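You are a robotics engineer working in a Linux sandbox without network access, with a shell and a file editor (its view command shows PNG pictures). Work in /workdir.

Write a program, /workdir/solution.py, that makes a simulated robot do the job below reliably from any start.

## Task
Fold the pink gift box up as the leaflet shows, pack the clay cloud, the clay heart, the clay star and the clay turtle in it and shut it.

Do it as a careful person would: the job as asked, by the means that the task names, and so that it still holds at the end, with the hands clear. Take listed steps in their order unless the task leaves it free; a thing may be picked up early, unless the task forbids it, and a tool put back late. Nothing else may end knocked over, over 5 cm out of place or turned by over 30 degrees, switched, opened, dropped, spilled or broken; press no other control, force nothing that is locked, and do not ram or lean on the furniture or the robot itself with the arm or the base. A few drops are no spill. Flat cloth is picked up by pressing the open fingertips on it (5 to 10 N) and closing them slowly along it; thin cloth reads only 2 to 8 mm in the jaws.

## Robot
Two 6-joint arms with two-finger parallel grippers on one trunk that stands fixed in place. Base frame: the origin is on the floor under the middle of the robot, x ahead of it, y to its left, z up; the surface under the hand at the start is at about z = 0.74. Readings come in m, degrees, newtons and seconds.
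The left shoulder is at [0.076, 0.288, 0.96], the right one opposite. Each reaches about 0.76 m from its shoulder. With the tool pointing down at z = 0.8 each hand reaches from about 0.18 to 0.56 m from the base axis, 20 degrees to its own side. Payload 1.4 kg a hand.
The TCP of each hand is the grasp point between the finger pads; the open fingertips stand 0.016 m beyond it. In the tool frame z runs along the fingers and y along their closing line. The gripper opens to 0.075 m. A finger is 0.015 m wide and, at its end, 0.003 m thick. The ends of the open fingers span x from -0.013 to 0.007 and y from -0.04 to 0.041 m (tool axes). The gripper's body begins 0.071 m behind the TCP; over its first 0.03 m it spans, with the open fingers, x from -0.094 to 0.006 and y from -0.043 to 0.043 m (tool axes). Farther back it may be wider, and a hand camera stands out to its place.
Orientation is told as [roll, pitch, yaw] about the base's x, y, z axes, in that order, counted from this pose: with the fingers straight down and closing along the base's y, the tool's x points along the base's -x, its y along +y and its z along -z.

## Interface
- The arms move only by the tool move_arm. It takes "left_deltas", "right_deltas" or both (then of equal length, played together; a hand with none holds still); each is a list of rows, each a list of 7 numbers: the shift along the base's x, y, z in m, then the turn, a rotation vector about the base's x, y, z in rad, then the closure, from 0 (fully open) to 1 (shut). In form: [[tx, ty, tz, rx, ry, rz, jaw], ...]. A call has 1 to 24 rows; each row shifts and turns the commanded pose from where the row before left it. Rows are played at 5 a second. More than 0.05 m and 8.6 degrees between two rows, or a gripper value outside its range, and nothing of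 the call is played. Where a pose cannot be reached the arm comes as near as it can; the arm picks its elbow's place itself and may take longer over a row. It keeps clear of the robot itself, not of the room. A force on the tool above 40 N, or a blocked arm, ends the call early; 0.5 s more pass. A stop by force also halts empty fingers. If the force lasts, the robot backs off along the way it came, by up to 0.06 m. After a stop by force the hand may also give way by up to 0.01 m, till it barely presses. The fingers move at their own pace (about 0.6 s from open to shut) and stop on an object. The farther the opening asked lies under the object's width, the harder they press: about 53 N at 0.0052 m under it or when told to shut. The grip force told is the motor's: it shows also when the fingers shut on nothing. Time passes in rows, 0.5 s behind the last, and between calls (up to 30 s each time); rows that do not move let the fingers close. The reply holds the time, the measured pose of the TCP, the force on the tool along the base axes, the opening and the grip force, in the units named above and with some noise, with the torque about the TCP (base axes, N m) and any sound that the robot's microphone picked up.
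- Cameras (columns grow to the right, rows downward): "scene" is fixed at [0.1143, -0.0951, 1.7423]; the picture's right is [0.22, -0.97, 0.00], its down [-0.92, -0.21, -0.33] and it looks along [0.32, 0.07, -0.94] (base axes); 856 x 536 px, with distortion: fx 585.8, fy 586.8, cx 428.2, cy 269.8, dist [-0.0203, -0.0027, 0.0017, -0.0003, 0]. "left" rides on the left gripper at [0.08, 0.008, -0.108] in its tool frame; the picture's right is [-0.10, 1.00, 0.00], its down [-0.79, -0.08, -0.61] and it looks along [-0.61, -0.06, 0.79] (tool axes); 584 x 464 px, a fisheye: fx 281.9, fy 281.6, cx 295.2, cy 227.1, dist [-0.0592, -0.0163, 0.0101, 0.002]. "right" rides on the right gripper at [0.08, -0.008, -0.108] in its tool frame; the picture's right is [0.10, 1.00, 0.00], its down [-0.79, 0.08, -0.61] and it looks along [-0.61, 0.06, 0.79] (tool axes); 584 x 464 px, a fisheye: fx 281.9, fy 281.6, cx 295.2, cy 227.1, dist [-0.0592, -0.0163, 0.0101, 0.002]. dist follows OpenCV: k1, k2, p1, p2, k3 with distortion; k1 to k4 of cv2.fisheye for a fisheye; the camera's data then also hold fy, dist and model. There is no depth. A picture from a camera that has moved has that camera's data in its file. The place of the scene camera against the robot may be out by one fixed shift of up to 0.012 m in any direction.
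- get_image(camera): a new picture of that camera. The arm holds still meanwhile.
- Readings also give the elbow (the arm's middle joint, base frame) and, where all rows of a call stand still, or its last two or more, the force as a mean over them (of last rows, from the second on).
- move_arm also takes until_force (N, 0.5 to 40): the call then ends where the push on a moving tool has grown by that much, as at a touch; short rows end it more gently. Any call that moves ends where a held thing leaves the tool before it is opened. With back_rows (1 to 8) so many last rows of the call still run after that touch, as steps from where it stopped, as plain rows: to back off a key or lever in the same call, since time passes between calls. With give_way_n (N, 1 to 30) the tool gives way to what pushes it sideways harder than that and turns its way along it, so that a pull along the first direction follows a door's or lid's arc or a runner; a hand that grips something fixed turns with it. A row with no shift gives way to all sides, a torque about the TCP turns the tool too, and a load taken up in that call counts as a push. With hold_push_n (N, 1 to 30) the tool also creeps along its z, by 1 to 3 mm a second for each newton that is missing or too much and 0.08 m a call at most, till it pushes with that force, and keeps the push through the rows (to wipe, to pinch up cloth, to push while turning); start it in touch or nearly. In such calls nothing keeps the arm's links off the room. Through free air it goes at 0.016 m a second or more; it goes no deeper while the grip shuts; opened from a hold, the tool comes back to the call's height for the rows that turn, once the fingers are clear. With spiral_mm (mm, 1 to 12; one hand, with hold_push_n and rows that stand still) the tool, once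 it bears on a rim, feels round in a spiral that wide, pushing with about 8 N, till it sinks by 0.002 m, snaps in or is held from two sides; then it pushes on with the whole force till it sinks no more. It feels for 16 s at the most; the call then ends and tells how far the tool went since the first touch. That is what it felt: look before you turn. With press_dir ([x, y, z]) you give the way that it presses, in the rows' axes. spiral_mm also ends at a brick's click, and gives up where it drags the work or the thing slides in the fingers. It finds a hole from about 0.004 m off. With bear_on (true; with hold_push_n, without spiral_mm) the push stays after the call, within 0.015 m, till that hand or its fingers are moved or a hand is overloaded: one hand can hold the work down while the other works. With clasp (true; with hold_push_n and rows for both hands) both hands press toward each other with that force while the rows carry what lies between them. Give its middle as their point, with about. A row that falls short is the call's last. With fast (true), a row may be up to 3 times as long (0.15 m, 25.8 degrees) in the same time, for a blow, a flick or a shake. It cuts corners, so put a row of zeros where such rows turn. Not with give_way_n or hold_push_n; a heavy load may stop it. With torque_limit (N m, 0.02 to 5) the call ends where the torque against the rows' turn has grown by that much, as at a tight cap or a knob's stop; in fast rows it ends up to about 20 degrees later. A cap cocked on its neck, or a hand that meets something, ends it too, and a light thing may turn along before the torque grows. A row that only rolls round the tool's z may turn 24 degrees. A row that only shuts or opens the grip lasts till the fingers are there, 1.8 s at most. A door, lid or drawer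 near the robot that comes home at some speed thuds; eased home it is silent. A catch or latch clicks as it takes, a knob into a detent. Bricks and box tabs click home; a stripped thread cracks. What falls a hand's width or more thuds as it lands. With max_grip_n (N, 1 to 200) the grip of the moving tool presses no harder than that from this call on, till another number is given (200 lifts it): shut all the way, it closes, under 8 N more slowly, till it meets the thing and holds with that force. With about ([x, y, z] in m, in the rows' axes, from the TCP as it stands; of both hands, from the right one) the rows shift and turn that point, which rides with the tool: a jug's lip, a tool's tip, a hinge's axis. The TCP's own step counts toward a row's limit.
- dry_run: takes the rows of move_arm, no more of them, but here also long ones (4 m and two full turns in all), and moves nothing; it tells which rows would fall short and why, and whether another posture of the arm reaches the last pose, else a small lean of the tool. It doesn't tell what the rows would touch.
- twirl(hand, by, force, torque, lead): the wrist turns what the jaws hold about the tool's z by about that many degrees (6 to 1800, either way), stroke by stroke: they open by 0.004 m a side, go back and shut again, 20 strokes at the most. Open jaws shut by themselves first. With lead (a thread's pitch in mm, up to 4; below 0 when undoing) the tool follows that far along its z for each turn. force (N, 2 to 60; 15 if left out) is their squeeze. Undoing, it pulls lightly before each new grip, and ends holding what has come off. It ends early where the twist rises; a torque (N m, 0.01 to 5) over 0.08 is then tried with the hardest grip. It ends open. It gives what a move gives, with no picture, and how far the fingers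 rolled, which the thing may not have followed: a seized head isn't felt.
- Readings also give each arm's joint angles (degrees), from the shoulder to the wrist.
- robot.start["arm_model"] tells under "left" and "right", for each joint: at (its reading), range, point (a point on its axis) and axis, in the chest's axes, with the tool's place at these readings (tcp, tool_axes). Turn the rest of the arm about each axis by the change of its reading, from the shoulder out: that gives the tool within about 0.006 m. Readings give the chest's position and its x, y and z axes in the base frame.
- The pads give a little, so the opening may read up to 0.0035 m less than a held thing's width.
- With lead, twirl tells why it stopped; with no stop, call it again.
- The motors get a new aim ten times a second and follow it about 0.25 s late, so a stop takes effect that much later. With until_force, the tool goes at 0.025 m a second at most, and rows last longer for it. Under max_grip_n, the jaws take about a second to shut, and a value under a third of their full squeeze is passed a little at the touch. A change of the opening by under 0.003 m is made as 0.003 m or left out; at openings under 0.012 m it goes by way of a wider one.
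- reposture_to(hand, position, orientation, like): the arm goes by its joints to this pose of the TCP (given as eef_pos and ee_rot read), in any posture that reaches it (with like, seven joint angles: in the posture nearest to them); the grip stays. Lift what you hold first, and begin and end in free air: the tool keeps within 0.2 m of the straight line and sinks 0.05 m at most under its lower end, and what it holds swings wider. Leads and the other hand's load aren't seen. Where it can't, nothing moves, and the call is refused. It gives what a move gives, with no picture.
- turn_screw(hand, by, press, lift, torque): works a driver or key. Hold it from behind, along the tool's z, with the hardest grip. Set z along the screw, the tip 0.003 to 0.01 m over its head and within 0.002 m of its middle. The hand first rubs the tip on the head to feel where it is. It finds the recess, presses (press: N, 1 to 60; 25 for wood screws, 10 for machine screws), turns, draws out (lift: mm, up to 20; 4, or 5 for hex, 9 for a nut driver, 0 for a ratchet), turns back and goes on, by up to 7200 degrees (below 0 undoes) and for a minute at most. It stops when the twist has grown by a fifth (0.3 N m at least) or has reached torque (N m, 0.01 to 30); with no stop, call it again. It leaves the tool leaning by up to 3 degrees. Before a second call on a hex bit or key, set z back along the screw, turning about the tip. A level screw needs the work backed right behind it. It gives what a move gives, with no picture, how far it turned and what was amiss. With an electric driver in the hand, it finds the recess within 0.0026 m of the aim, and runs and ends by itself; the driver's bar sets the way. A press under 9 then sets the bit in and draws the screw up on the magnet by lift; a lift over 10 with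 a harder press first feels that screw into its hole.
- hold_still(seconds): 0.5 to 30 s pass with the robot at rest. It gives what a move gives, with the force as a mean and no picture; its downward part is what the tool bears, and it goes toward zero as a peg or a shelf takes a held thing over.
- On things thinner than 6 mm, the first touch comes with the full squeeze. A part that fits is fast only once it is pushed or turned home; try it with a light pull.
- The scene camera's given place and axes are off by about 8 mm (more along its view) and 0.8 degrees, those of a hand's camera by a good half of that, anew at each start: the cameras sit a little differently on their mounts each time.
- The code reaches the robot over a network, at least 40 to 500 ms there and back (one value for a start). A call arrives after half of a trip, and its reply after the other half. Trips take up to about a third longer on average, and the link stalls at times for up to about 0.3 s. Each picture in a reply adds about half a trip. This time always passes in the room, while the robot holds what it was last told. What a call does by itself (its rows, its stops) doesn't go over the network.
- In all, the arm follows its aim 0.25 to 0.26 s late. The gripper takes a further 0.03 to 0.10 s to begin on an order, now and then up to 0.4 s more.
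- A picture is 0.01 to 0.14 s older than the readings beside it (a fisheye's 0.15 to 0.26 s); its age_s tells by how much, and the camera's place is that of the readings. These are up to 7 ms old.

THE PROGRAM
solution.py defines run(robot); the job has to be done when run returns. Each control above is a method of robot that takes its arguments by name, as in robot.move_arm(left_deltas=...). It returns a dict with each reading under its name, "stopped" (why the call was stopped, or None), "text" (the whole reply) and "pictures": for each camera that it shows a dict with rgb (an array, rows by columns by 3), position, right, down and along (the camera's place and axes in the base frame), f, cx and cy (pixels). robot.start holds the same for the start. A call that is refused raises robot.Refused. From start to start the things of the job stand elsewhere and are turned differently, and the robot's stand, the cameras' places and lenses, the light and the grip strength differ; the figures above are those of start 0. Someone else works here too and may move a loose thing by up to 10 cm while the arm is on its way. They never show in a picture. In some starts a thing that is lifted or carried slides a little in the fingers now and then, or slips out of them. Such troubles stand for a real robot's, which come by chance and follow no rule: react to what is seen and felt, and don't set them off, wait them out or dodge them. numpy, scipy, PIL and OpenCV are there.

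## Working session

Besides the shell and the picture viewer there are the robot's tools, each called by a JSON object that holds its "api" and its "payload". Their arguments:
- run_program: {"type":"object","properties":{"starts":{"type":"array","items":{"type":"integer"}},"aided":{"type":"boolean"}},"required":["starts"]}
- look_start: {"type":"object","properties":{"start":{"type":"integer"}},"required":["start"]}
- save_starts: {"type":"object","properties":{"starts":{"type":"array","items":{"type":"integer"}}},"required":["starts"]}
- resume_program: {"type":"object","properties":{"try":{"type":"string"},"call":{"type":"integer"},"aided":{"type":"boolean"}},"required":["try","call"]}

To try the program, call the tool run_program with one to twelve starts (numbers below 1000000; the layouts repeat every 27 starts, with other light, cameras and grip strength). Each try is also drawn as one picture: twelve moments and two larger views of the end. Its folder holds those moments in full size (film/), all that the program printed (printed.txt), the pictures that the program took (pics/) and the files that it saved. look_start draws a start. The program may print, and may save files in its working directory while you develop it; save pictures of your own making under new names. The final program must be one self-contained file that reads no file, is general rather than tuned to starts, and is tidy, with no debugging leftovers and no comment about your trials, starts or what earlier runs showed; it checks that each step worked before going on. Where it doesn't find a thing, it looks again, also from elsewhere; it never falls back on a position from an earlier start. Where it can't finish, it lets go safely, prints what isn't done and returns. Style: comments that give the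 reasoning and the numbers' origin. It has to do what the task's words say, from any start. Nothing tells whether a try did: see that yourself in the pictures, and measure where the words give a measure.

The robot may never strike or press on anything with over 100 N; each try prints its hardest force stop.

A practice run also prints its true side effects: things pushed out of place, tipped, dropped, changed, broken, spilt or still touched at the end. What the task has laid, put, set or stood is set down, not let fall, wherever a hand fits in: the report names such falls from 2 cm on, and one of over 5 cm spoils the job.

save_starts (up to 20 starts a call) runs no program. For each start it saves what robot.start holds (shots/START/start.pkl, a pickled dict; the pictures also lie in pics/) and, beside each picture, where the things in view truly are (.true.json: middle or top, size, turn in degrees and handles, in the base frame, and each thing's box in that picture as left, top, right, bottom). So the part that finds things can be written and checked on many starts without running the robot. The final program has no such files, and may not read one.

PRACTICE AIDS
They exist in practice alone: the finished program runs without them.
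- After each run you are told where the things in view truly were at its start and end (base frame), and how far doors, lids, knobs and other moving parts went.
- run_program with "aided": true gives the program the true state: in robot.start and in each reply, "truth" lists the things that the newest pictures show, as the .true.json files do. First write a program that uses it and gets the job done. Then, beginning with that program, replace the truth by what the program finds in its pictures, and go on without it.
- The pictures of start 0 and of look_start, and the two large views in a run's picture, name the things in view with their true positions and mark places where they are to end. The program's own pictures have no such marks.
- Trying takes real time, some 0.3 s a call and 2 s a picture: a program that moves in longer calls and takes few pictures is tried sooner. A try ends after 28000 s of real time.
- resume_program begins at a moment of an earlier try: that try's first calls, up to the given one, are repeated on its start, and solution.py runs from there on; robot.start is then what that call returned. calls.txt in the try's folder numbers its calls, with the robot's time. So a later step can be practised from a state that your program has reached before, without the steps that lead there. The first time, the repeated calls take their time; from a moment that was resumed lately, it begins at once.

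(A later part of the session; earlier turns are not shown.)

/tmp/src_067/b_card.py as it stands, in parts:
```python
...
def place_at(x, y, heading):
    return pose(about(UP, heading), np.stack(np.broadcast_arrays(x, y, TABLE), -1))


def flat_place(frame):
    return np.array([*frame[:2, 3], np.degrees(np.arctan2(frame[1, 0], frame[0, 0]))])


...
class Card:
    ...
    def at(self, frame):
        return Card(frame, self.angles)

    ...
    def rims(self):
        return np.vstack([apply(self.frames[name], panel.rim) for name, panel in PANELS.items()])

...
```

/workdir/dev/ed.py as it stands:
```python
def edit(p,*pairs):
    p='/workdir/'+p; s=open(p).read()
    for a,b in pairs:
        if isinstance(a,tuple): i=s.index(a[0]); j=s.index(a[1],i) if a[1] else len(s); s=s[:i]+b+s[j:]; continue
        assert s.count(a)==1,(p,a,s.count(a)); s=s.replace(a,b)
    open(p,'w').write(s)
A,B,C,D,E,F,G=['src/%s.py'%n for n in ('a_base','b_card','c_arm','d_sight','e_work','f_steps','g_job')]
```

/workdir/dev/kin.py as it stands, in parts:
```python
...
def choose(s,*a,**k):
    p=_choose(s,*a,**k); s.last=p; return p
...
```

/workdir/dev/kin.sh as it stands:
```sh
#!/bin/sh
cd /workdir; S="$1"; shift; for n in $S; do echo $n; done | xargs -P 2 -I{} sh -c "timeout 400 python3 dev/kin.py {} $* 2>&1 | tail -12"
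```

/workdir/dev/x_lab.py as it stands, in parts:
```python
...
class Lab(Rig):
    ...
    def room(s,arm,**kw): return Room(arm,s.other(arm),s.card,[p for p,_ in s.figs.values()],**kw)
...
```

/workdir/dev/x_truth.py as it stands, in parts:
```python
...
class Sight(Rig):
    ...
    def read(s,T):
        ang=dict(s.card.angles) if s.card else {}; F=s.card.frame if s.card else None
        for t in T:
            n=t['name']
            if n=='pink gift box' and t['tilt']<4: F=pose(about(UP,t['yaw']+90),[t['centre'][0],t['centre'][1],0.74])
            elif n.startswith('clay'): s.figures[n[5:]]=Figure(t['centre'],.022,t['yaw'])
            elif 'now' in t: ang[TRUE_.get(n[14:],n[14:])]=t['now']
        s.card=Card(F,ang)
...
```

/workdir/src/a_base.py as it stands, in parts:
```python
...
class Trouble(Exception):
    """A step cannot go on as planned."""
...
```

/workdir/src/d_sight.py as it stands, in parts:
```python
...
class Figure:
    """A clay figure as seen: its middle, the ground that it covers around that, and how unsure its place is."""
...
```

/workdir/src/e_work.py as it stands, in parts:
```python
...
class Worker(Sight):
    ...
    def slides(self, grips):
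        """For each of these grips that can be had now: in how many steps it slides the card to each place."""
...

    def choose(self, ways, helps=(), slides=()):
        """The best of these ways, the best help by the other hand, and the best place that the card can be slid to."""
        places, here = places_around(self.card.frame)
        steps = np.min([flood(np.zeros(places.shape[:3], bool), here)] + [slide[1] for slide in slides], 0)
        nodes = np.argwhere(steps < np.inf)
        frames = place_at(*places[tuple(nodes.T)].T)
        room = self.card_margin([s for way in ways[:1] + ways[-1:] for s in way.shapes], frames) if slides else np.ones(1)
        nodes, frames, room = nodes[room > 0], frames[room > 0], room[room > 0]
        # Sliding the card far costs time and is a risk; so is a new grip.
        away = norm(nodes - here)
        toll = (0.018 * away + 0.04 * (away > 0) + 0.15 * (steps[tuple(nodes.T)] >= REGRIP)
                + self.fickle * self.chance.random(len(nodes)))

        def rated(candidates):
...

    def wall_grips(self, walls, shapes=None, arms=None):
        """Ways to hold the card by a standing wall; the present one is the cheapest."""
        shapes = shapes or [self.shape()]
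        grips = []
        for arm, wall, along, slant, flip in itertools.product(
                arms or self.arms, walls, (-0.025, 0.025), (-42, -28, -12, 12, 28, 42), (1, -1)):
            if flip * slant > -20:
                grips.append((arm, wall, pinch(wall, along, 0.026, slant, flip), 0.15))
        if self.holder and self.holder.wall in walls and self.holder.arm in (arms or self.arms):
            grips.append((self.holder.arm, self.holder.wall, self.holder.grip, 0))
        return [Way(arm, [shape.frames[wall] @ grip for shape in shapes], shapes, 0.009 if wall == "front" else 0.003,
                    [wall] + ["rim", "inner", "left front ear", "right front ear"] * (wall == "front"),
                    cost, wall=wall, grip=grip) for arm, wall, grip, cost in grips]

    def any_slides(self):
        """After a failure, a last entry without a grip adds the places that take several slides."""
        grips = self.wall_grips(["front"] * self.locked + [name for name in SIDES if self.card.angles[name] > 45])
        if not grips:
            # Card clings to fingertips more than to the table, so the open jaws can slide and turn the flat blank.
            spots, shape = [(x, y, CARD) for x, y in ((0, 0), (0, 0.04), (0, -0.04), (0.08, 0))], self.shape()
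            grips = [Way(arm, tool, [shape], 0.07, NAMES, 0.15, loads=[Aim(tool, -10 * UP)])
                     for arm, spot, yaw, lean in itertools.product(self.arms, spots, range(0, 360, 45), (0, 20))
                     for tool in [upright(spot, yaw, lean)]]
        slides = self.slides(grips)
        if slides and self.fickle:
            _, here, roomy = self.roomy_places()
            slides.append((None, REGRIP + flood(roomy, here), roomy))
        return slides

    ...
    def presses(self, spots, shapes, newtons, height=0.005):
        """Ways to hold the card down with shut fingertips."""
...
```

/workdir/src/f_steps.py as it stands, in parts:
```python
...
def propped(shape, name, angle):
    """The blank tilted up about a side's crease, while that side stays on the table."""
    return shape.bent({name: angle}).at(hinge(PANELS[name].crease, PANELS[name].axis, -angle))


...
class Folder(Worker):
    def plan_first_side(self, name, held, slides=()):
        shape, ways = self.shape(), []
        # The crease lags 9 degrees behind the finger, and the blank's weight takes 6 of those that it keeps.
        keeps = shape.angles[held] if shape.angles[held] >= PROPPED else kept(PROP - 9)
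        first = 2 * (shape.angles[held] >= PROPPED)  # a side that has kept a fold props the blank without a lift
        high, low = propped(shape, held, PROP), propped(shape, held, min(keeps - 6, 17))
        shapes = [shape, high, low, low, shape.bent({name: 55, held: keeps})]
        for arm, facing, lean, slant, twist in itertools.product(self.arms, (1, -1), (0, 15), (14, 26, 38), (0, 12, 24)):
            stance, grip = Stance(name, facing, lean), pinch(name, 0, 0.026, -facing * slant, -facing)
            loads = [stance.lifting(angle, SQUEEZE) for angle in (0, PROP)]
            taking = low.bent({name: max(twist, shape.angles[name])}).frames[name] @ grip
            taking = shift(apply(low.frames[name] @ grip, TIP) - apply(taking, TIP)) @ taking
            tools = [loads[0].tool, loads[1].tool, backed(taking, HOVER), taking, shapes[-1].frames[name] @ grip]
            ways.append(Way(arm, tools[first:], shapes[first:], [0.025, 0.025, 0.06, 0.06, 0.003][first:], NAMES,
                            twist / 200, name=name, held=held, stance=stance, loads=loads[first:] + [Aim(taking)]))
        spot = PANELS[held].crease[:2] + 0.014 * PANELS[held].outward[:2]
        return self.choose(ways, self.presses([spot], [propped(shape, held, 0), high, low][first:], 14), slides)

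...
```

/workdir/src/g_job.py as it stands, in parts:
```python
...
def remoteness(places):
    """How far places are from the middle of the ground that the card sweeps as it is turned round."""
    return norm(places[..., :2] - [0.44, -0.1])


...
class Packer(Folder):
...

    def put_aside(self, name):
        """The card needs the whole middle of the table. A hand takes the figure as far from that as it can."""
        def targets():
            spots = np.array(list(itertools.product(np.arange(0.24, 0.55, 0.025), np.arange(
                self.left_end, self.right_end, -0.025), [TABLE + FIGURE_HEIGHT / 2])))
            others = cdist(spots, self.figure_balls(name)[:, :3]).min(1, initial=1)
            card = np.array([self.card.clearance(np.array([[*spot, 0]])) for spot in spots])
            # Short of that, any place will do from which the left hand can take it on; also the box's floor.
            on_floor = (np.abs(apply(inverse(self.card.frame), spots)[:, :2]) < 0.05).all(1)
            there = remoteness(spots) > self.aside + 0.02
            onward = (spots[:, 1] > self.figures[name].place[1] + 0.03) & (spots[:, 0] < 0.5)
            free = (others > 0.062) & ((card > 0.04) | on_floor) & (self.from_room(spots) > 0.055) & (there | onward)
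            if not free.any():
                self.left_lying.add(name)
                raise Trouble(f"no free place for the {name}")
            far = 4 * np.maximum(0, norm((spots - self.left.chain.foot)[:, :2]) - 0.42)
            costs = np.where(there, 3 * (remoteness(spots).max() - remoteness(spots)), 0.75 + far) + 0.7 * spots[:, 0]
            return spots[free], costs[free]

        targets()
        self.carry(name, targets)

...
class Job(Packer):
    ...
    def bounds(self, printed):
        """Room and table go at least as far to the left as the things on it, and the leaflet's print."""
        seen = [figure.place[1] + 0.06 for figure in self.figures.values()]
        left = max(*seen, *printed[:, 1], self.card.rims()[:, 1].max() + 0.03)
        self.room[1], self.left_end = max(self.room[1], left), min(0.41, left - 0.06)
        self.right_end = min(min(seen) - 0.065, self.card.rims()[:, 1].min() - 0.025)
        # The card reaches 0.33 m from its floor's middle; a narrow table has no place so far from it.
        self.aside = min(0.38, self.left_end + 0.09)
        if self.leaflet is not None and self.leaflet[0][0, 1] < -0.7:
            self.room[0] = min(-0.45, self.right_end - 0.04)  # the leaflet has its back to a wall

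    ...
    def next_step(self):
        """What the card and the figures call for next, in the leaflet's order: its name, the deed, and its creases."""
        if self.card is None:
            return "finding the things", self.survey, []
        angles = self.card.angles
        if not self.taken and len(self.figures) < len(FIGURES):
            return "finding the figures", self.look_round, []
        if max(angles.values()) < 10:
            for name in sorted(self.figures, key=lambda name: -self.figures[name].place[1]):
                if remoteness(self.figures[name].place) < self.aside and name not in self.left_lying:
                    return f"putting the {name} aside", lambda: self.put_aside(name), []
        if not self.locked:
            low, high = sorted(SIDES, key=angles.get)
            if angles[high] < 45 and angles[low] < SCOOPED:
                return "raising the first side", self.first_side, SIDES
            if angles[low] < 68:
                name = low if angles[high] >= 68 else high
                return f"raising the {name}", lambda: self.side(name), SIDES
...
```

```bash
cd /workdir; cat > /tmp/e1.py <<'E'
exec(open('/workdir/dev/ed.py').read())
edit(E,
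('''    def choose(self, ways, helps=(), slides=()):
        """The best of these ways, the best help by the other hand, and the best place that the card can be slid to."""''',
'''    def choose(self, ways, helps=(), slides=(), heading=np.inf):
        """The best of these ways, the best help by the other hand, and the best place that the card can be slid to."""'''),
('''        nodes = np.argwhere(steps < np.inf)
''','''        nodes = np.argwhere((steps < np.inf) & (np.abs(places[..., 2]) <= heading))
        if not len(nodes):
            raise Trouble("no room to turn the card")
'''),
('''        """After a failure, a last entry without a grip adds the places that take several slides."""''',
'''        """For the flat blank and after a failure, a last entry without a grip adds places that take several slides."""'''),
('''        if not grips:
            # Card clings''','''        flat = not grips
        if flat:
            # Card clings'''),
('if slides and self.fickle:','if slides and (flat or self.fickle):'),
('''    def wall_grips(self, walls, shapes=None, arms=None):''','''    def wall_grips(self, walls, shapes=None):'''),
('arms or self.arms, walls,','self.arms, walls,'),
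(' and self.holder.arm in (arms or self.arms):',':'),
)
edit(F,
('''        return self.choose(ways, self.presses([spot], [propped(shape, held, 0), high, low][first:], 14), slides)''',
'''        # The steps that follow need the lid to point away from the robot, so a blank that lies crosswise is turned now.
        return self.choose(ways, self.presses([spot], [propped(shape, held, 0), high, low][first:], 14), slides,
                           heading=np.interp(self.fickle, [0.3, 0.4], [60, 180]))'''))
E
python3 /tmp/e1.py; grep -n "def flat_place" -A5 src/a_base.py; dev/kin.sh "3 30 57 84 111 138" v=1 f=1 stop=ears
```

```text
3 ok 13s robot 307s <t r0.29 l40 ro29 b22> putuas pustas <h r0.53 l52 ro-0 b8> puheas [('c', 0.64, 0.16), ('h', 0.34, 0.15), ('s', 0.24, -0.34), ('t', 0.26, 0.16)] puheas [('c', 0.64, 0.16), ('h', 0.34, 0.15), ('s', 0.24, -0.34), ('t', 0.26, 0.16)] rafisi:0.70@0.42,-0.04,0 rafisi:0.93@0.42,-0.06,10 ralesi:0.33@0.38,0.00,-10
30 ok 14s robot 307s <t r0.29 l44 ro17 b22> putuas pustas <h r0.53 l52 ro-0 b8> puheas [('c', 0.64, 0.16), ('h', 0.34, 0.16), ('s', 0.24, -0.31), ('t', 0.26, 0.16)] puheas [('c', 0.64, 0.16), ('h', 0.34, 0.16), ('s', 0.24, -0.31), ('t', 0.26, 0.16)] rafisi:0.70@0.41,-0.03,-2 rafisi:0.92@0.41,-0.07,8 ralesi:0.30@0.35,-0.07,-52
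57 ok 7s robot 298s <t r0.29 l44 ro17 b22> putuas pustas <h r0.53 l52 ro-0 b8> puheas [('c', 0.64, 0.16), ('h', 0.24, 0.11), ('s', 0.26, -0.34), ('t', 0.29, 0.16)] puheas [('c', 0.64, 0.16), ('h', 0.24, 0.11), ('s', 0.26, -0.34), ('t', 0.29, 0.16)] rafisi:0.17@0.36,-0.09,-57 rafisi:0.23@0.38,-0.09,-67 rarisi:0.79@0.46,-0.01,-127
84 LEFT raising the right side 17s robot 458s <t r0.29 l44 ro17 b22> putuas pustas <h r0.53 l52 ro-0 b8> puheas [('c', 0.64, 0.16), ('h', 0.34, 0.16), ('s', 0.44, -0.39), ('t', 0.26, 0.16)] puheas [no way to reach it] [('c', 0.64, 0.16), ('h', 0.34, 0.16), ('s', 0.44, -0.39), ('t', 0.26, 0.16)] rafisi [no way to reach it] [('c', 0.64, 0.16), ('h', 0.34, 0.16), ('s', 0.44, -0.39), ('t', 0.26, 0.16)] rafisi [no way to reach it] [('c', 0.64, 0.16), ('h', 0.34, 0.16), ('s', 0.44, -0.39), ('t', 0.26, 0.16)] rafisi [no way to reach it] [('c', 0.64, 0.16), ('h', 0.34, 0.16), ('s', 0.44, -0.39), ('t', 0.26, 0.16)] rafisi [('c', 0.64, 0.16), ('h', 0.34, 0.16), ('s', 0.44, -0.39), ('t', 0.26, 0.16)] rafisi:-0.43@0.42,-0.10,-144 rafisi:0.57@0.42,-0.10,-144 [no way to reach it] rarisi:0.94@0.42,-0.10,-134 [no way to reach it] rarisi [no way to reach it] rarisi [no way to reach it] rarisi [no way to reach it] rarisi [no way to reach it] rarisi [no way to reach it] rarisi
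111 ok 12s robot 296s <t r0.29 l40 ro29 b22> putuas pustas <h r0.53 l52 ro-0 b8> puheas [('c', 0.64, 0.16), ('h', 0.54, 0.15), ('s', 0.29, 0.16), ('t', 0.24, -0.34)] puheas [('c', 0.64, 0.16), ('h', 0.54, 0.15), ('s', 0.29, 0.16), ('t', 0.24, -0.34)] rafisi:0.70@0.41,-0.05,0 rafisi:1.00@0.41,-0.05,0 ralesi:0.28@0.35,-0.01,-10
138 ok 12s robot 316s <t r0.29 l44 ro17 b22> putuas pustas <h r0.53 l52 ro-0 b8> puheas [('c', 0.64, 0.16), ('h', 0.54, 0.15), ('s', 0.46, -0.39), ('t', 0.26, 0.16)] puheas [the left hand cannot reach that far] [('c', 0.64, 0.16), ('h', 0.54, 0.15), ('s', 0.46, -0.39), ('t', 0.26, 0.16)] rafisi:0.70@0.40,-0.02,-2 rafisi:0.86@0.40,-0.04,8 ralesi:0.55@0.42,0.02,-12
```

```bash
cd /workdir; cat > /tmp/e1.py <<'E'
exec(open('/workdir/dev/ed.py').read())
edit(G,
('''    def put_aside(self, name):
''','''    def way_room(self, places):
        """By how much figures here would be out of the card's way; a blank that lies askew is also turned straight."""
        x, y, heading = flat_place(self.card.frame)
        swept = np.vstack([self.card.at(place_at(x, y, turn)).rims() for turn in np.linspace(heading, 0, 10)])
        return np.minimum(remoteness(places) - self.aside, cdist(places[:, :2], swept[:, :2]).min(1) - Figure.radius)

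    def put_aside(self, name):
'''),
('there = remoteness(spots) > self.aside + 0.02','there = self.way_room(spots) > 0.02'),
('if remoteness(self.figures[name].place) < self.aside and name','if self.way_room(self.figures[name].place[None]) < 0 and name'))
E
python3 /tmp/e1.py; grep -n "radius =" src/d_sight.py; dev/kin.sh "3 30 57 84 111 138 165 192" v=1 f=1 stop=ears | sed 's/\[(.c.[^]]*\] puheas//; s/<[^>]*>/D/g'
```

```text
168:    radius = 0.024
3 ok 11s robot 311s D putuas pustas D puheas  [('c', 0.64, 0.16), ('h', 0.54, 0.15), ('s', 0.24, -0.34), ('t', 0.26, 0.16)] rafisi:0.70@0.42,-0.04,0 rafisi:0.93@0.42,-0.06,10 ralesi:0.48@0.42,0.02,-10
30 ok 15s robot 399s D putuas pustas pustas pustas D puheas puheas  [('c', 0.64, 0.16), ('h', 0.34, 0.16), ('s', 0.24, -0.34), ('t', 0.26, 0.16)] rafisi:0.70@0.41,-0.03,-2 rafisi:0.92@0.41,-0.07,8 ralesi:0.30@0.35,-0.07,-52
84 ok 11s robot 338s D putuas pustas pustas D puheas  [('c', 0.64, 0.16), ('h', 0.34, 0.16), ('s', 0.54, 0.16), ('t', 0.26, 0.16)] rafisi:0.32@0.36,-0.08,-54 rafisi:0.84@0.42,-0.02,-4 rarisi:0.91@0.42,-0.04,6
57 LEFT raising the right side 22s robot 558s D putuas pustas D puheas puheas [no free place for the heart]  [no way to reach it] [('c', 0.64, 0.16), ('h', 0.26, 0.08), ('s', 0.26, -0.34), ('t', 0.29, 0.16)] rafisi [no way to reach it] [('c', 0.64, 0.16), ('h', 0.26, 0.08), ('s', 0.26, -0.34), ('t', 0.29, 0.16)] rafisi [no way to reach it] [('c', 0.64, 0.16), ('h', 0.26, 0.08), ('s', 0.26, -0.34), ('t', 0.29, 0.16)] rafisi rafisi:-1.14@0.38,-0.03,-127 putuas pustas [('c', 0.64, 0.16), ('h', 0.26, 0.08), ('s', 0.26, 0.16), ('t', 0.54, 0.16)] pustas rafisi:0.79@0.44,-0.13,-147 [no way to reach it] rarisi:0.94@0.44,-0.13,-137 [no way to reach it] rarisi [no way to reach it] rarisi [no way to reach it] rarisi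 [no way to reach it] rarisi [no way to reach it] rarisi [no way to reach it] rarisi
111 ok 16s robot 366s D putuas pustas pustas D puheas puheas  [('c', 0.64, 0.16), ('h', 0.34, 0.15), ('s', 0.54, 0.15), ('t', 0.26, 0.16)] rafisi:0.70@0.41,-0.05,0 rafisi:1.00@0.41,-0.05,0 ralesi:0.28@0.35,-0.01,-10
138 ok 11s robot 385s D putuas pustas pustas D puheas puheas [no free place for the heart]  [('c', 0.64, 0.16), ('h', 0.24, 0.08), ('s', 0.54, 0.15), ('t', 0.26, 0.16)] rafisi:-0.07@0.36,-0.10,-52 rafisi:0.23@0.38,-0.12,-62 rarisi:0.22@0.44,-0.02,-82
165 LEFT putting the heart aside 5s robot 249s D putuas pustas D D puheas puheas puheas puheas [no way to carry the heart] puheas [no way to carry the heart] puheas [no way to carry the heart] puheas [no way to carry the heart] puheas [no way to carry the heart] puheas [no way to carry the heart] puheas
192 LEFT putting the turtle aside 14s robot 260s D putuas putuas pustas pustas D puheas puheas [no free place for the heart]  [no way to reach it] [('c', 0.64, 0.16), ('h', 0.24, 0.05), ('s', 0.24, -0.34), ('t', 0.26, 0.16)] rafisi [no way to reach it] [('c', 0.64, 0.16), ('h', 0.24, 0.05), ('s', 0.24, -0.34), ('t', 0.26, 0.16)] rafisi [no way to reach it] [('c', 0.64, 0.16), ('h', 0.24, 0.05), ('s', 0.24, -0.34), ('t', 0.26, 0.16)] rafisi rafisi:-0.69@0.39,-0.02,-130 [no way to carry the turtle] putuas [no way to carry the turtle] putuas [no way to carry the turtle] putuas [no way to carry the turtle] putuas [no way to carry the turtle] putuas [no way to carry the turtle] putuas [no way to carry the turtle] putuas
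```

```bash
cd /workdir; cat > /tmp/e1.py <<'E'
exec(open('/workdir/dev/ed.py').read())
edit(G,
('''        self.room[1], self.left_end = max(self.room[1], left), min(0.41, left - 0.06)
''','''        # A figure is kept 0.06 m off that end, or half as far where the table is narrow.
        self.room[1], self.left_end = max(self.room[1], left), min(0.41, left - np.interp(left, [0.22, 0.3], [0.03, 0.06]))
'''),
('self.aside = min(0.38, self.left_end + 0.09)','self.aside = min(0.38, left + 0.03)'))
E
python3 /tmp/e1.py; dev/kin.sh "3 30 57 84 111 138 165 192 219 246" v=1 f=1 stop=ears | sed 's/\[(.c.[^]]*\] puheas//; s/<[^>]*>/D/g'
```

```text
30 ok 13s robot 312s D putuas pustas D puheas  [('c', 0.64, 0.16), ('h', 0.34, 0.18), ('s', 0.24, -0.33), ('t', 0.26, 0.19)] rafisi:0.70@0.41,-0.03,-2 rafisi:0.92@0.41,-0.07,8 ralesi:0.58@0.37,0.01,-12
3 ok 16s robot 310s D putuas pustas D puheas  [('c', 0.64, 0.16), ('h', 0.34, 0.18), ('s', 0.24, -0.33), ('t', 0.26, 0.19)] rafisi:0.70@0.42,-0.04,0 rafisi:0.93@0.42,-0.06,10 ralesi:0.84@0.38,0.02,-10
57 ok 12s robot 294s D putuas pustas D puheas  [('c', 0.64, 0.16), ('h', 0.54, 0.19), ('s', 0.29, 0.16), ('t', 0.24, -0.33)] rafisi:0.70@0.42,-0.03,3 rafisi:1.00@0.42,-0.03,3 ralesi:0.59@0.50,0.05,-17
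84 ok 16s robot 332s D putuas pustas pustas D puheas  [('c', 0.64, 0.16), ('h', 0.41, 0.19), ('s', 0.34, 0.18), ('t', 0.26, 0.19)] rafisi:0.68@0.40,-0.04,6 rafisi:1.00@0.40,-0.04,6 ralesi:0.79@0.38,-0.00,-14
111 ok 12s robot 301s D putuas pustas D puheas  [('c', 0.64, 0.16), ('h', 0.37, 0.19), ('s', 0.31, 0.14), ('t', 0.26, 0.19)] rafisi:0.70@0.41,-0.05,0 rafisi:1.00@0.41,-0.05,0 ralesi:0.21@0.35,-0.09,-50
138 ok 13s robot 348s D putuas pustas pustas D puheas  [the left hand cannot reach that far] [('c', 0.64, 0.16), ('h', 0.41, 0.19), ('s', 0.34, 0.18), ('t', 0.26, 0.19)] rafisi:0.70@0.40,-0.02,-2 rafisi:0.79@0.38,-0.06,8 ralesi:0.85@0.38,0.02,-12
165 ok 11s robot 333s D putuas pustas D D puheas  [('c', 0.64, 0.16), ('h', 0.34, 0.18), ('s', 0.24, -0.33), ('t', 0.26, 0.19)] rafisi:0.70@0.41,-0.03,0 rafisi:0.92@0.41,-0.07,10 ralesi:0.55@0.37,0.03,-10
192 ok 13s robot 332s D putuas pustas pustas D puheas  [('c', 0.64, 0.16), ('h', 0.54, 0.18), ('s', 0.26, 0.19), ('t', 0.24, -0.33)] rafisi:0.70@0.39,-0.00,-10 rafisi:1.00@0.39,-0.00,-10 rarisi:0.87@0.37,-0.04,10
219 ok 15s robot 327s D putuas pustas pustas D puheas  [('c', 0.64, 0.16), ('h', 0.42, 0.19), ('s', 0.34, 0.19), ('t', 0.26, 0.19)] rafisi:0.70@0.40,-0.04,2 rafisi:1.00@0.40,-0.04,2 ralesi:0.66@0.38,0.02,-18
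246 ok 14s robot 339s D putuas pustas pustas D puheas  [('c', 0.64, 0.16), ('h', 0.41, 0.19), ('s', 0.34, 0.19), ('t', 0.26, 0.19)] rafisi:0.70@0.42,-0.04,-1 rafisi:0.93@0.42,-0.06,9 ralesi:0.84@0.38,0.02,-11
```

```bash
cd /workdir; (dev/kin.sh "3 30 57 84 111 26 53 14 41 4 22 5 17 24" > /tmp/kinB.txt 2>&1 &); cat src/a_base.py src/b_card.py
```

```text
import collections
import contextlib
import itertools
import re

import cv2
import numpy as np
from scipy import ndimage
from scipy.spatial.distance import cdist
from scipy.spatial.transform import Rotation

# ---------------------------------------------------------------------------
# Geometry. Lengths are in m, poses are 4 x 4 matrices; most functions also
# take whole arrays of them.
# ---------------------------------------------------------------------------
AHEAD, LEFT, UP = np.eye(3)
TOOL_DOWN = np.diag([-1.0, 1.0, -1.0])  # the tool's axes at roll = pitch = yaw = 0


class Trouble(Exception):
    """A step cannot go on as planned."""


    """A step has been brought nearer, and is to be planned anew."""


def turn(rotvec):
    return cv2.Rodrigues(np.asarray(rotvec, float))[0]


def rotvec(matrix):
    return Rotation.from_matrix(matrix).as_rotvec()


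def about(axis, degrees):
    turns = Rotation.from_rotvec(np.outer(np.radians(degrees), axis))
    return turns.as_matrix().reshape(np.shape(degrees) + (3, 3))


def pose(rotation, position=(0, 0, 0)):
    out = np.zeros(np.broadcast_shapes(np.shape(rotation)[:-2], np.shape(position)[:-1]) + (4, 4))
    out[..., :3, :3], out[..., :3, 3], out[..., 3, 3] = rotation, position, 1
    return out


def shift(vector):
    return pose(np.eye(3), vector)


def inverse(frame):
    return np.linalg.inv(frame)


def apply(frame, points):
    if np.ndim(points) == 1:
        return frame[..., :3, :3] @ points + frame[..., :3, 3]
    return points @ np.swapaxes(frame[..., :3, :3], -1, -2) + frame[..., None, :3, 3]


def hinge(point, axis, degrees):
    rotation = turn(np.radians(degrees) * np.asarray(axis))
    return pose(rotation, point - rotation @ point)


def between(a, b, share):
    return pose(turn(share * rotvec(b[:3, :3] @ a[:3, :3].T)) @ a[:3, :3],
                a[:3, 3] + share * (b[:3, 3] - a[:3, 3]))


def gap(a, b):
    """Shift and turn, in the common axes, that lead from pose a to pose b."""
    return np.concatenate([b[:3, 3] - a[:3, 3], rotvec(b[:3, :3] @ a[:3, :3].T)])


def norm(vector):
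    return np.linalg.norm(vector, axis=-1)


def unit(vector):
    return np.asarray(vector, float) / norm(vector)[..., None]


def dot(a, b):
    return (a * b).sum(-1)


def sincos(degrees):
    return np.sin(np.radians(degrees)), np.cos(np.radians(degrees))


class Chain:
    """One arm: a yaw joint, three pitch joints in one upright plane, a wrist yaw and a roll."""
    REAL = [0, 1, 3, 4, 5, 6]  # the third of the seven readings belongs to no joint

    def __init__(self, model, chest):
        at = np.radians(model["at"])[self.REAL]
        points = np.array(model["point"])[self.REAL] + chest
        self.low, self.high = np.radians(model["range"])[self.REAL].T
        self.foot = points[0] * [1, 1, 0]
        # The axes of the last two joints meet in the wrist's centre.
        axes = unit(np.array(model["axis"])[self.REAL])
        wrist = points[4] + axes[4] * ((points[5] - points[4]) @ axes[4])
        self.wrist = np.array(model["tool_axes"]) @ (wrist - chest - model["tcp"])
        # Places in the arm's plane are complex numbers: outward + i * upward.
        flat = [(p - self.foot) @ (np.cross(axes[1], UP) + 1j * UP) for p in (*points[1:4], wrist)]
        self.shoulder = flat[0]
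        self.links = np.diff(flat) * np.exp(1j * np.cumsum(at[1:4]))

    def forward(self, joints):
        """The tool's pose; shoulder, elbow, wrist joint and wrist centre; the joints' axes."""
        sin, cos = np.sin(joints)[..., None], np.cos(joints)[..., None]
        out = cos[..., 0, :] * AHEAD + sin[..., 0, :] * LEFT
        across = cos[..., 0, :] * LEFT - sin[..., 0, :] * AHEAD
        pitches = np.exp(-1j * np.cumsum(joints[..., 1:4], -1))
        flat = self.shoulder + (self.links * pitches) @ np.triu(np.ones((3, 4)), 1)
        points = self.foot + flat.real[..., None] * out[..., None, :] + flat.imag[..., None] * UP
        fifth = pitches[..., 2:].real * out + pitches[..., 2:].imag * UP
        straight = pitches[..., 2:].real * UP - pitches[..., 2:].imag * out
        z = straight * sin[..., 4, :] + across * cos[..., 4, :]
        side = straight * cos[..., 4, :] - across * sin[..., 4, :]
        rotation = np.stack([cos[..., 5, :] * fifth - sin[..., 5, :] * side,
                             -sin[..., 5, :] * fifth - cos[..., 5, :] * side, z], -1)
        tool = pose(rotation, points[..., 3, :] - rotation @ self.wrist)
        return tool, points, np.stack([UP + 0 * z, across, across, across, fifth, z], -2)

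    def solve(self, tool):
        """The joints for a pose, and the degrees that the elbow has to spare before it is straight."""
        wrist = apply(tool, self.wrist) - self.foot
        yaw = np.arctan2(wrist[..., 1], wrist[..., 0])
        level = (tool[..., 0, :3] + 1j * tool[..., 1, :3]) * np.exp(-1j * yaw)[..., None]
        out, across, up = level.real, level.imag, tool[..., 2, :3]  # of the tool's three axes
        pitch = np.pi - np.arctan2(out[..., 2], -up[..., 2])
        fifth = np.cos(pitch)[..., None] * out - np.sin(pitch)[..., None] * up  # in tool axes
        span = norm(wrist[..., :2]) + 1j * wrist[..., 2] - self.links[2] * np.exp(-1j * pitch) - self.shoulder
        upper, lower = np.abs(self.links[:2])
        cosine = (abs(span) ** 2 - upper ** 2 - lower ** 2) / (2 * upper * lower)
        bend = np.arccos(np.clip(cosine, -1, 1))
        rise = np.angle(span) + np.angle(upper + lower * np.exp(1j * bend))
        second = np.angle(self.links[0]) - rise
        third = np.angle(self.links[1]) - (rise - bend) - second
        joints = np.stack([yaw, second, third, pitch - second - third, np.arccos(np.clip(across[..., 2], -1, 1)),
                           np.arctan2(-fifth[..., 1], fifth[..., 0])], -1)
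        return joints, np.degrees(2 * (0.97 - cosine))

    def jacobian(self, joints, point):
        """How a point of the tool moves with each joint (6 x 3); times a force, the motors' torques."""
        _, points, axes = self.forward(joints)
        pivots = np.concatenate([self.foot + 0 * points[..., :1, :], points, points[..., 3:, :]], -2)
        return np.cross(axes, point[..., None, :] - pivots)


class View:
    """One picture with its lens; frame is the camera's pose as told."""

    def __init__(self, picture):
        self.rgb = picture["rgb"]
        axes = np.array([picture["right"], picture["down"], picture["along"]], float).T
        self.frame = pose(Rotation.from_matrix(axes).as_matrix(), picture["position"])
        self.focal = np.array([picture["f"], picture.get("fy", picture["f"])])
        self.centre = np.array([picture["cx"], picture["cy"]])
        self.fisheye = picture.get("model") == "fisheye"
        self.dist = np.append(picture.get("dist", []), np.zeros(5))[:5]

    def project(self, points):
        """Pixels of points given in the camera's axes."""
        k = self.dist
        xy, z = points[..., :2], points[..., 2]
        if self.fisheye:
            r = np.maximum(np.hypot(xy[..., 0], xy[..., 1]), 1e-9)
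            t = np.minimum(np.arctan2(r, z), 1.5)
            s = t * t
            flat = xy * (t * (1 + s * (k[0] + s * (k[1] + s * (k[2] + s * k[3])))) / r)[..., None]
        else:
            a, b = np.moveaxis(np.clip(xy / np.maximum(z, 1e-3)[..., None], -1.8, 1.8), -1, 0)
            s = a * a + b * b
            radial = 1 + s * (k[0] + s * (k[1] + s * k[4]))
            flat = np.stack([a * radial + 2 * k[2] * a * b + k[3] * (s + 2 * a * a),
                             b * radial + k[2] * (s + 2 * b * b) + 2 * k[3] * a * b], -1)
        return flat * self.focal + self.centre

    def rays(self, pixels):
        """Unit rays, in the camera's axes, through these pixels."""
        flat = ((np.asarray(pixels, float) - self.centre) / self.focal).reshape(-1, 1, 2)
        if self.fisheye:
            flat = cv2.fisheye.undistortPoints(flat, np.eye(3), self.dist[:4])
        else:
            flat = cv2.undistortPoints(flat, np.eye(3), self.dist)
        return unit(np.column_stack([flat[:, 0], np.ones(len(flat))]))


# ---------------------------------------------------------------------------
# The card. Its own axes: origin on the table under the middle of the box's
# floor, x toward the lid, y to the left, z up. The cut is given in mm, as
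# measured on rectified pictures of the flat blank.
# ---------------------------------------------------------------------------
TABLE = 0.74
CARD = 0.0028  # thickness


def mirrored(half):
    return half + [(x, -y) for x, y in half[::-1]]


def cut():
    """Each panel: parent, the middle of its crease, the way it lies from there, outline."""
    panels = {
        "floor": (None, (0, 0), (1, 0), mirrored([(81.5, 76.5), (-81.5, 76.5)])),
        "front": ("floor", (-81.5, 0), (-1, 0), mirrored([(-81.5, 77.7), (-132.5, 77.7)])),
        "rim": ("front", (-132.5, 0), (-1, 0), mirrored([(-132.5, 73.5), (-139.5, 73.5)])),
        "inner": ("rim", (-139.5, 0), (-1, 0), mirrored(
            [(-139.5, 73.5), (-187.8, 70.5), (-187.8, 59), (-190.6, 57.5), (-190.6, 25.5), (-187.8, 24)])),
        "back": ("floor", (81.5, 0), (1, 0), mirrored([(132.5, 77.7), (81.5, 77.7)])),
        "lid": ("back", (132.5, 0), (1, 0), mirrored([(286, 73), (132.5, 73)])),
        "flap": ("lid", (286, 0), (1, 0), mirrored([(329.5, 56), (286, 67)])),
    }
    for name, s in (("left", 1), ("right", -1)):
        def side(outline):
            return [(x, s * y) for x, y in outline][::s]
        panels[name + " side"] = ("floor", (0, s * 76.5), (0, s), side(
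            [(79, 76.5), (79, 127.8), (-79, 127.8), (-79, 76.5)]))
        panels[name + " front ear"] = (name + " side", (-78, s * 102.5), (-1, 0), side(
            [(-79, 79), (-79, 126), (-118, 126), (-137.5, 116), (-137.5, 79)]))
        panels[name + " back ear"] = (name + " side", (78, s * 102.5), (1, 0), side(
            [(136.5, 80), (136.5, 116), (117, 126), (79, 126), (79, 80)]))
        panels[name + " wing"] = ("lid", (209, s * 71.8), (0, s), side(
            [(278.8, 73), (263.7, 115.2), (187, 115), (172, 109), (158, 100), (145, 88), (139, 73)]))
    return panels


class Panel:
    def __init__(self, parent, crease, outward, outline):
        self.parent = parent
        self.crease = np.array([crease[0] / 1000, crease[1] / 1000, CARD / 2])
        self.outward = np.array([*outward, 0.0])
        self.axis = np.cross(self.outward, UP)  # a positive angle folds the panel up
        # Crease axes: x outward, y along the crease, z to the box's inside.
        self.axes = pose(np.column_stack([self.outward, -self.axis, UP]), self.crease)
        self.outline = np.array(outline) / 1000  # anticlockwise
        # The convex hull as eight half planes (normal, offset); some come twice.
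        hull = cv2.convexHull(self.outline.astype("float32"))[:, 0].astype(float)
        normals = unit((np.roll(hull, -1, 0) - hull)[:, ::-1] * [1, -1])
        self.bounds = np.resize(np.column_stack([normals, dot(normals, hull)]), (8, 3))
        rim = np.vstack([np.linspace(a, b, 1 + int(norm(b - a) / 0.03), endpoint=False)
                         for a, b in zip(hull, np.roll(hull, -1, 0))])
        self.rim = np.column_stack([rim, np.zeros(len(rim))])

    def holds(self, points):
        """Which of these points of the flat blank lie on this panel."""
        x, y = points[..., 0, None], points[..., 1, None]
        (ax, ay), (bx, by) = self.outline.T, np.roll(self.outline, -1, 0).T
        crossed = ((ay > y) != (by > y)) & (x < ax + (y - ay) * (bx - ax) / (by - ay + 1e-12))
        return crossed.sum(-1) % 2 == 1


PANELS = {name: Panel(*data) for name, data in cut().items()}
NAMES = list(PANELS)
FOLDS = NAMES[1:]
BOUNDS = np.array([panel.bounds.T for panel in PANELS.values()])


def outlines():
    """Points along the cut edges and creases: panel number, place, outward normal, and whether it is a cut edge."""
    found = []
    for number, panel in enumerate(PANELS.values()):
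        for a, b in zip(panel.outline, np.roll(panel.outline, -1, 0)):
            count, normal = round(norm(b - a) / 0.007), unit([b[1] - a[1], a[0] - b[0]])
            for point in np.linspace(a, b, 2 * count + 1)[1::2]:
                is_cut = not any(other.holds(point + 0.0008 * normal) for other in PANELS.values())
                if is_cut or panel.parent and PANELS[panel.parent].holds(point + 0.0008 * normal):
                    found.append((number, [*point, 0], [*normal, 0], is_cut))
    return map(np.array, zip(*found))


EDGE_PANEL, EDGE_POINT, EDGE_NORMAL, EDGE_CUT = outlines()


def place_at(x, y, heading):
    return pose(about(UP, heading), np.stack(np.broadcast_arrays(x, y, TABLE), -1))


def flat_place(frame):
    return np.array([*frame[:2, 3], np.degrees(np.arctan2(frame[1, 0], frame[0, 0]))])


def kept(deepest):
    """The angle at which a crease rests after it was held for some seconds at this angle.

    Measured: it is elastic for 13 degrees, and springs back by half a degree more for each degree it keeps.
    """
    return max(0.0, (deepest - 13) / 1.52)


class Card:
    """The floor's pose and every crease's angle in degrees."""

    def __init__(self, frame, angles=None):
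        self.frame = frame
        self.angles = dict.fromkeys(FOLDS, 0.0) | (angles or {})
        self.frames = {"floor": frame}  # for each panel, from the flat blank to where it now is
        for name in FOLDS:
            panel = PANELS[name]
            self.frames[name] = self.frames[panel.parent] @ hinge(panel.crease, panel.axis, self.angles[name])
        self.onto = np.array(list(self.frames.values()))
        self.into = inverse(self.onto)

    def bent(self, angles):
        return Card(self.frame, self.angles | angles)

    def at(self, frame):
        return Card(frame, self.angles)

    def toward(self, other, share):
        return Card(between(self.frame, other.frame, share),
                    {name: angle + share * (other.angles[name] - angle) for name, angle in self.angles.items()})

    def axes(self, name):
        """The crease axes of a panel as they have turned with it."""
        return self.frames[name] @ PANELS[name].axes

    def rims(self):
        return np.vstack([apply(self.frames[name], panel.rim) for name, panel in PANELS.items()])

    def clearance(self, balls, ignore=()):
        """How far these balls (x, y, z, radius) are from the card."""
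        heeded = [name not in ignore for name in NAMES]
        local = apply(self.into[heeded], balls[:, :3])
        beside = (local[..., :2] @ BOUNDS[heeded, :2] - BOUNDS[heeded, 2:]).max(-1, initial=0)
        over = np.maximum(np.abs(local[..., 2] - CARD / 2) - CARD / 2, 0)
        return (np.hypot(beside, over) - balls[:, 3]).min(initial=1)

    def ranges(self, eye, points, names=NAMES):
        """For the rays from the eye to these points: at what share of the way they first meet the card."""
        start, ends = apply(self.into, eye)[:, None], apply(self.into, points)
        shares = (CARD / 2 - start[..., 2]) / (ends[..., 2] - start[..., 2] + 1e-12)
        met = start[..., :2] + shares[..., None] * (ends - start)[..., :2]
        inside = (met @ BOUNDS[:, :2] - BOUNDS[:, 2:]).max(-1) < 0.001
        return np.where(inside & (shares > 0), shares, np.inf)[[name in names for name in NAMES]].min(0)
```

```bash
cd /workdir; cat src/c_arm.py
```

```text
# ---------------------------------------------------------------------------
# The arms
# ---------------------------------------------------------------------------
OPEN = 0.075
TIP = np.array([0.0, 0.0, 0.016])  # between the fingers' ends, in tool axes
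GAINS = np.array([80, 80, 80, 10, 10, 10.0])  # N m per rad by which a joint yields
LAG = np.radians([0.3, 0.55, 0.55, 0.4, 0.42, 0.38])  # how far friction keeps a joint behind
STAND = (0.18, 0.93)  # the plate that the arms stand on ends at this x and lies under this z
# The parts of a hand that stick out most, as balls: camera, the body's corners, motor, wrist, fingertips.
BULK = np.array([(0.085, 0, -0.112, 0.022), *[(x, y, -0.086, 0.016) for x in (-0.08, -0.008) for y in (-0.028, 0.028)],
                 (-0.044, 0, -0.14, 0.034), (-0.044, 0, -0.185, 0.042), (0, 0, -0.02, 0.01)])


def hand_balls(opening, tool=np.eye(4)):
    """The gripper as balls (x, y, z, radius)."""
    balls = []
    for depth in (0.001, 0.012, 0.026, 0.042, 0.06, 0.076):
        # A finger is a pyramid: its back slants by 45 degrees, its outer face by 16.
        radius = 0.0015 + 0.145 * depth
        for x in np.linspace(0.006 - radius, radius - 0.009 - depth, 2 + int(depth / 0.018)):
            balls += [(x, s * (opening / 2 + radius), TIP[2] - depth, radius) for s in (1, -1)]
    balls += [(x, y, -0.086, 0.016) for x in (-0.08, -0.056, -0.032, -0.008) for y in (-0.028, 0, 0.028)]
    balls += [(-0.044, 0, z, 0.034) for z in (-0.115, -0.14, -0.166)]  # the motor
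    balls += [(x, 0, -0.115, 0.01) for x in (0, 0.02, 0.04, 0.06)] + [BULK[0]]  # the camera on its stalk
    return moved(np.array(balls), tool)


def moved(balls, frame):
    return np.column_stack([apply(frame, balls[:, :3]), balls[:, 3]])


def apart(balls, others):
    return (cdist(balls[:, :3], others[:, :3]) - balls[:, 3:] - others[:, 3]).min(initial=1)


def from_stand(points):
    return np.maximum(points[..., 0] - STAND[0], points[..., 2] - STAND[1])


def backed(tool, distance):
    return tool @ shift([0, 0, -distance])


class Aim:
    """A pose of the tool, the force that a point of it is to put on the world there, and the jaws' opening."""

    def __init__(self, tool, force=(0, 0, 0), point=TIP, opening=None):
        self.tool, self.force, self.point = tool, np.array(force, float), np.array(point, float)
        self.opening = opening

    def toward(self, other, share):
        opening = None if other.opening is None else self.opening + share * (other.opening - self.opening)
        return Aim(between(self.tool, other.tool, share), self.force + share * (other.force - self.force),
                   other.point, opening)

    def within(self, frame):
        """This aim, which was given in the axes of a frame."""
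        return Aim(frame @ self.tool, frame[..., :3, :3] @ self.force, self.point, self.opening)

    def pushing(self, force):
        return Aim(self.tool, force, self.point, self.opening)


class Arm:
    def __init__(self, name, start):
        self.name = name
        self.side = 1 if name == "left" else -1
        self.chain = Chain(start["arm_model"][name], np.array(start["chest position"]))
        self.offsets = np.zeros(6)  # true joints minus read joints
        self.trim = np.zeros(6)  # what the command needs besides, as learnt from the readings
        self.note(start)
        self.mount = inverse(self.reading) @ View(start["pictures"][name]).frame
        self.wanted_opening = OPEN
        self.restart(self.reading)
        self.doubts = []

    def note(self, reply):
        angles = Rotation.from_euler("xyz", reply[self.name + "_ee_rot"], degrees=True)
        self.reading = pose(angles.as_matrix() @ TOOL_DOWN, reply[self.name + "_eef_pos"])
        self.joints = self.chain.solve(self.reading)[0]
        self.opening, self.grip = reply[self.name + "_opening"], reply[self.name + "_gripper_force"]

    def restart(self, command):
        """After a stop, the next rows count from about this pose."""
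        self.command = command
        self.goal = self.loaded = self.joints
        self.way = np.zeros(6)
        self.force, self.point = np.zeros(3), TIP
        self.doubts = [1, 1, 1 / 2, 1 / 3]

    def rebase(self):
        """In free air the tool is where it was sent. That shows it if the robot has cut rows short unnoticed."""
        miss = gap(self.chain.forward(self.goal)[0], self.reading)
        if norm(miss * [1, 1, 1, 0.2, 0.2, 0.2]) > 0.011:
            self.doubts = [1, 1 / 2, 1 / 3]
        if self.doubts:
            miss *= self.doubts.pop(0)
            self.command = pose(turn(miss[3:]) @ self.command[:3, :3], self.command[:3, 3] + miss[:3])

    @property
    def tool(self):
        return self.chain.forward(self.joints + self.offsets)[0]

    @property
    def aim(self):
        return Aim(self.chain.forward(self.goal + self.offsets)[0], self.force, self.point, self.wanted_opening)

    def solve(self, tool):
        """True joints for a pose, and the degrees to spare; the robot limits the joints as it reads them."""
        joints, spare = self.chain.solve(tool)
        read = joints - self.offsets
        room = np.minimum(np.minimum(joints, read) - self.chain.low, self.chain.high - np.maximum(joints, read))
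        return joints, np.minimum(spare, np.degrees(room.min(-1)))

    def spare(self, tool):
        return self.solve(tool)[1]

    def bearing(self, aim):
        """The joints to ask for: beyond the aim by what they yield under its force."""
        joints = self.chain.solve(aim.tool)[0]
        torques = dot(self.chain.jacobian(joints, apply(aim.tool, aim.point)), aim.force[..., None, :])
        return joints - self.offsets + torques / GAINS

    def command_for(self, aim):
        """The pose to ask for next. It is ahead by what the joints' friction takes."""
        self.goal, self.force, self.point = self.chain.solve(aim.tool)[0] - self.offsets, aim.force, aim.point
        if aim.opening is not None:
            self.wanted_opening = aim.opening
        loaded = self.bearing(aim)
        self.way = np.clip(self.way + (loaded - self.loaded) / np.radians(0.25), -1, 1)
        self.loaded = loaded
        return self.chain.forward(np.clip(loaded + self.trim + LAG * self.way, self.chain.low, self.chain.high))[0]

    def balls(self, joints=None, hand=None):
        """The whole arm as balls, at these true joints or where it was sent."""
        tool, (shoulder, elbow, wrist, centre), axes = self.chain.forward(
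            self.goal + self.offsets if joints is None else joints)
        links = np.vstack([np.linspace(shoulder, elbow, 5)[2:], np.linspace(elbow, wrist, 6)[1:],
                           (wrist + centre) / 2])
        # The motor of the fifth joint sticks out along its axis, to 0.1 m from the wrist's centre.
        motor = np.array([[0, 0.048], [0, 0.071], [0.25, 0.071]]) @ [wrist - centre, -axes[4]] + centre
        return np.vstack([moved(hand_balls(self.wanted_opening) if hand is None else hand, tool),
                          np.column_stack([links, np.full(len(links), 0.042)]), np.column_stack([motor, [0.034] * 3])])


def route(arm, end, clearance, margin=0.02):
    """Joint waypoints to the end; near its ends a route may be as tight as they are."""
    chain, start = arm.chain, arm.goal + arm.offsets
    ends = [(joints, clearance(joints)) for joints in (start, end)]
    levers = np.array([0.45, 0.45, 0.4, 0.25, 0.2, 0.12])  # m of the hand's way for each rad

    def length(*path):
        return norm(np.diff(path, axis=0) * levers).sum()

    def free(a, b):
        count = int(length(a, b) / 0.012) + 1
        for share in sorted(np.arange(1, count + 1) / count, key=lambda share: abs(share - 0.5)):
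            joints = a + share * (b - a)
            if clearance(joints) < min(margin, *(tight - 0.002 + 0.15 * length(joints, q) for q, tight in ends)):
                return False
        return True

    def exits(joints):
        """The pose itself, and places straight back from it or above it that can be had freely."""
        tool = chain.forward(joints)[0]
        found = [[joints]]
        for way in (UP, -tool[:3, 2]):
            path = [joints]
            for distance in (0.02, 0.05, 0.09, 0.14):
                farther, spare = arm.solve(shift(way * distance) @ tool)
                if spare < 3 or not free(path[-1], farther):
                    break
                path = path + [farther]
                found.append(path)
        return found

    outs, ins = exits(start), [path[::-1] for path in exits(end)]
    for out, back in sorted(itertools.product(outs, ins), key=lambda pair: length(*pair[0], *pair[1])):
        if free(out[-1], back[0]):
            return out + back
    # Else trees grow from both ends till they meet.
    chance = np.random.default_rng(0)
    for attempt in range(500):
        out, back = outs[chance.integers(len(outs))], ins[chance.integers(len(ins))]
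        via = out[-1] + chance.random() * (back[0] - out[-1]) + chance.normal(size=6) * (0.03 + attempt / 6000) / levers
        if (via < chain.low).any() or (via > chain.high).any() or arm.spare(chain.forward(via)[0]) < 5 \
                or clearance(via) < margin:
            continue
        out, back = min(outs, key=lambda path: length(path[-1], via)), min(ins, key=lambda path: length(via, path[0]))
        there, onward = free(out[-1], via), free(via, back[0])
        outs += [out + [via]] * there
        ins += [[via] + back] * onward
        if there and onward:
            path, shorter = out + [via] + back, [start]
            while len(path) > 1:
                path = path[next((n for n in range(len(path) - 1, 1, -1) if free(path[0], path[n])), 1):]
                shorter.append(path[0])
            return shorter
    if margin > 0.006:
        return route(arm, end, clearance, margin / 2)
    raise Trouble(f"no free way for the {arm.name} arm")


class Rig:
    """Both arms, moved by aims in the true base frame."""

    def __init__(self, robot):
        self.robot = robot
        self.left, self.right = self.arms = Arm("left", robot.start), Arm("right", robot.start)
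        self.heard = ""

    def other(self, arm):
        return self.right if arm is self.left else self.left

    def move(self, paths, step=0.012, rest=0, **options):
        """Takes each arm through its aims, in step with the other; step is the way per row in m."""
        paths = {arm: aims if isinstance(aims, list) else [aims] for arm, aims in paths.items()}
        for arm, aims in paths.items():
            if arm.spare(np.array([aim.tool for aim in aims])).min() < -3:
                raise Trouble(f"the {arm.name} hand cannot reach that far")
        rows = {arm: [] for arm in paths}
        for number in range(max(map(len, paths.values()))):
            legs = {arm: (arm.aim, aims[min(number, len(aims) - 1)]) for arm, aims in paths.items()}
            count = 1 + int(max(max(norm(gap(a.tool, b.tool) * [1, 1, 1, 0.15, 0.15, 0.15]) / step,
                                    norm(b.force - a.force) / 8) for a, b in legs.values()))
            for share in np.arange(1, count + 1) / count:
                self.add_rows(rows, {arm: arm.command_for(a.toward(b, share)) for arm, (a, b) in legs.items()})
        for _ in range(rest):
            self.add_rows(rows, {arm: arm.command for arm in paths})
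        self.play(rows, options)

    @staticmethod
    def add_rows(rows, commands):
        """Rows are kept as pairs of the pose that they start from and their seven numbers."""
        deltas = {arm: gap(arm.command, command) for arm, command in commands.items()}
        # A row may be 0.05 m and 0.15 rad long.
        count = 1 + int(max(max(norm(d[:3]) / 0.049, norm(d[3:]) / 0.148) for d in deltas.values()))
        for arm, delta in deltas.items():
            row = [*map(float, delta / count), float(np.clip(1 - arm.wanted_opening / OPEN, 0, 1))]
            rows[arm] += [(between(arm.command, commands[arm], n / count), row) for n in range(count)]
            arm.command = commands[arm]

    def play(self, rows, options):
        total = len(next(iter(rows.values())))
        size = -(-total // -(-total // 24))
        for first in range(0, total, size):
            try:
                reply = self.robot.move_arm(
                    **{arm.name + "_deltas": [row for _, row in rows[arm][first:first + size]] for arm in rows}, **options)
                why, played = reply["stopped"] or self.shortfall(reply, rows), first + size
            except self.robot.Refused as refusal:
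                reply, why, played = self.robot.hold_still(seconds=0.5), str(refusal), first
            self.note(reply)
            if why:
                for arm in self.arms if reply["stopped"] else rows:
                    arm.restart(arm.reading if reply["stopped"] else rows[arm][played][0] if played < total else arm.command)
                raise Trouble(why)

    @staticmethod
    def shortfall(reply, arms):
        """Tells of rows that fell short by much. The soft arm bears a small shortfall, which is made up in free air."""
        for arm in arms:
            for key, text in reply.items():
                if key.startswith(arm.name + " hand out of reach"):
                    arm.doubts = [1, 1 / 2, 1 / 3]
                    if max(map(float, re.findall(r"short by ([\d.]+) m", text)), default=1) > 0.015:
                        return key
        return None

    def note(self, reply):
        self.heard += reply.get("heard") or ""
        for arm in self.arms:
            arm.note(reply)

    def wait(self, seconds):
        self.note(self.robot.hold_still(seconds=seconds))

    def settle(self, arm, within=0.0015):
        """In free air: brings the fingertips nearer to their aim than friction left them."""
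        for _ in range(3):
            if norm(apply(arm.tool, TIP) - apply(arm.aim.tool, TIP)) < within:
                return
            miss = np.clip(arm.goal - arm.joints, -0.02, 0.02)
            way = np.where(np.abs(miss) > np.radians(0.15), np.sign(miss), arm.way)
            # A joint that turns back gets only part of what friction may take, so that it does not overshoot.
            arm.way, arm.trim = way, np.clip(arm.trim + miss - 0.5 * LAG * (way - arm.way), -0.03, 0.03)
            self.move({arm: arm.aim}, rest=1)

    def jaws(self, arm, opening, **options):
        arm.wanted_opening = opening
        self.move({arm: arm.aim}, rest=3, **options)

    def loosely(self, arm, aims, **options):
        """A move in which card slides or snaps. The robot stops at that as at a lost load or a knock; then go on."""
        other = self.other(arm)
        paths, hold = {arm: aims}, other.aim
        patience = 8
        while True:
            try:
                return self.move(paths, **options)
            except Trouble as trouble:
                patience -= 1 if "left the tool" in str(trouble) else 3 if "40 N" in str(trouble) else patience
                if patience <= 0:
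                    raise
                paths = {arm: aims[-1] if isinstance(aims, list) else aims, other: hold}

    def steer(self, arm, aim, force, most=15.0):
        """Takes a fingertip to its aim against a load, by pushing harder while it lags; gives the force it took."""
        for _ in range(3):
            self.loosely(arm, aim.pushing(force), step=0.008)
            place = apply(aim.tool, aim.point)
            miss = place - apply(arm.tool, aim.point)
            if norm(miss) < 0.002:
                break
            levers = arm.chain.jacobian(arm.joints + arm.offsets, place)
            force = force + 0.7 * np.linalg.solve(levers.T / GAINS @ levers, miss)
            force *= min(1, most / norm(force))
        return force
```

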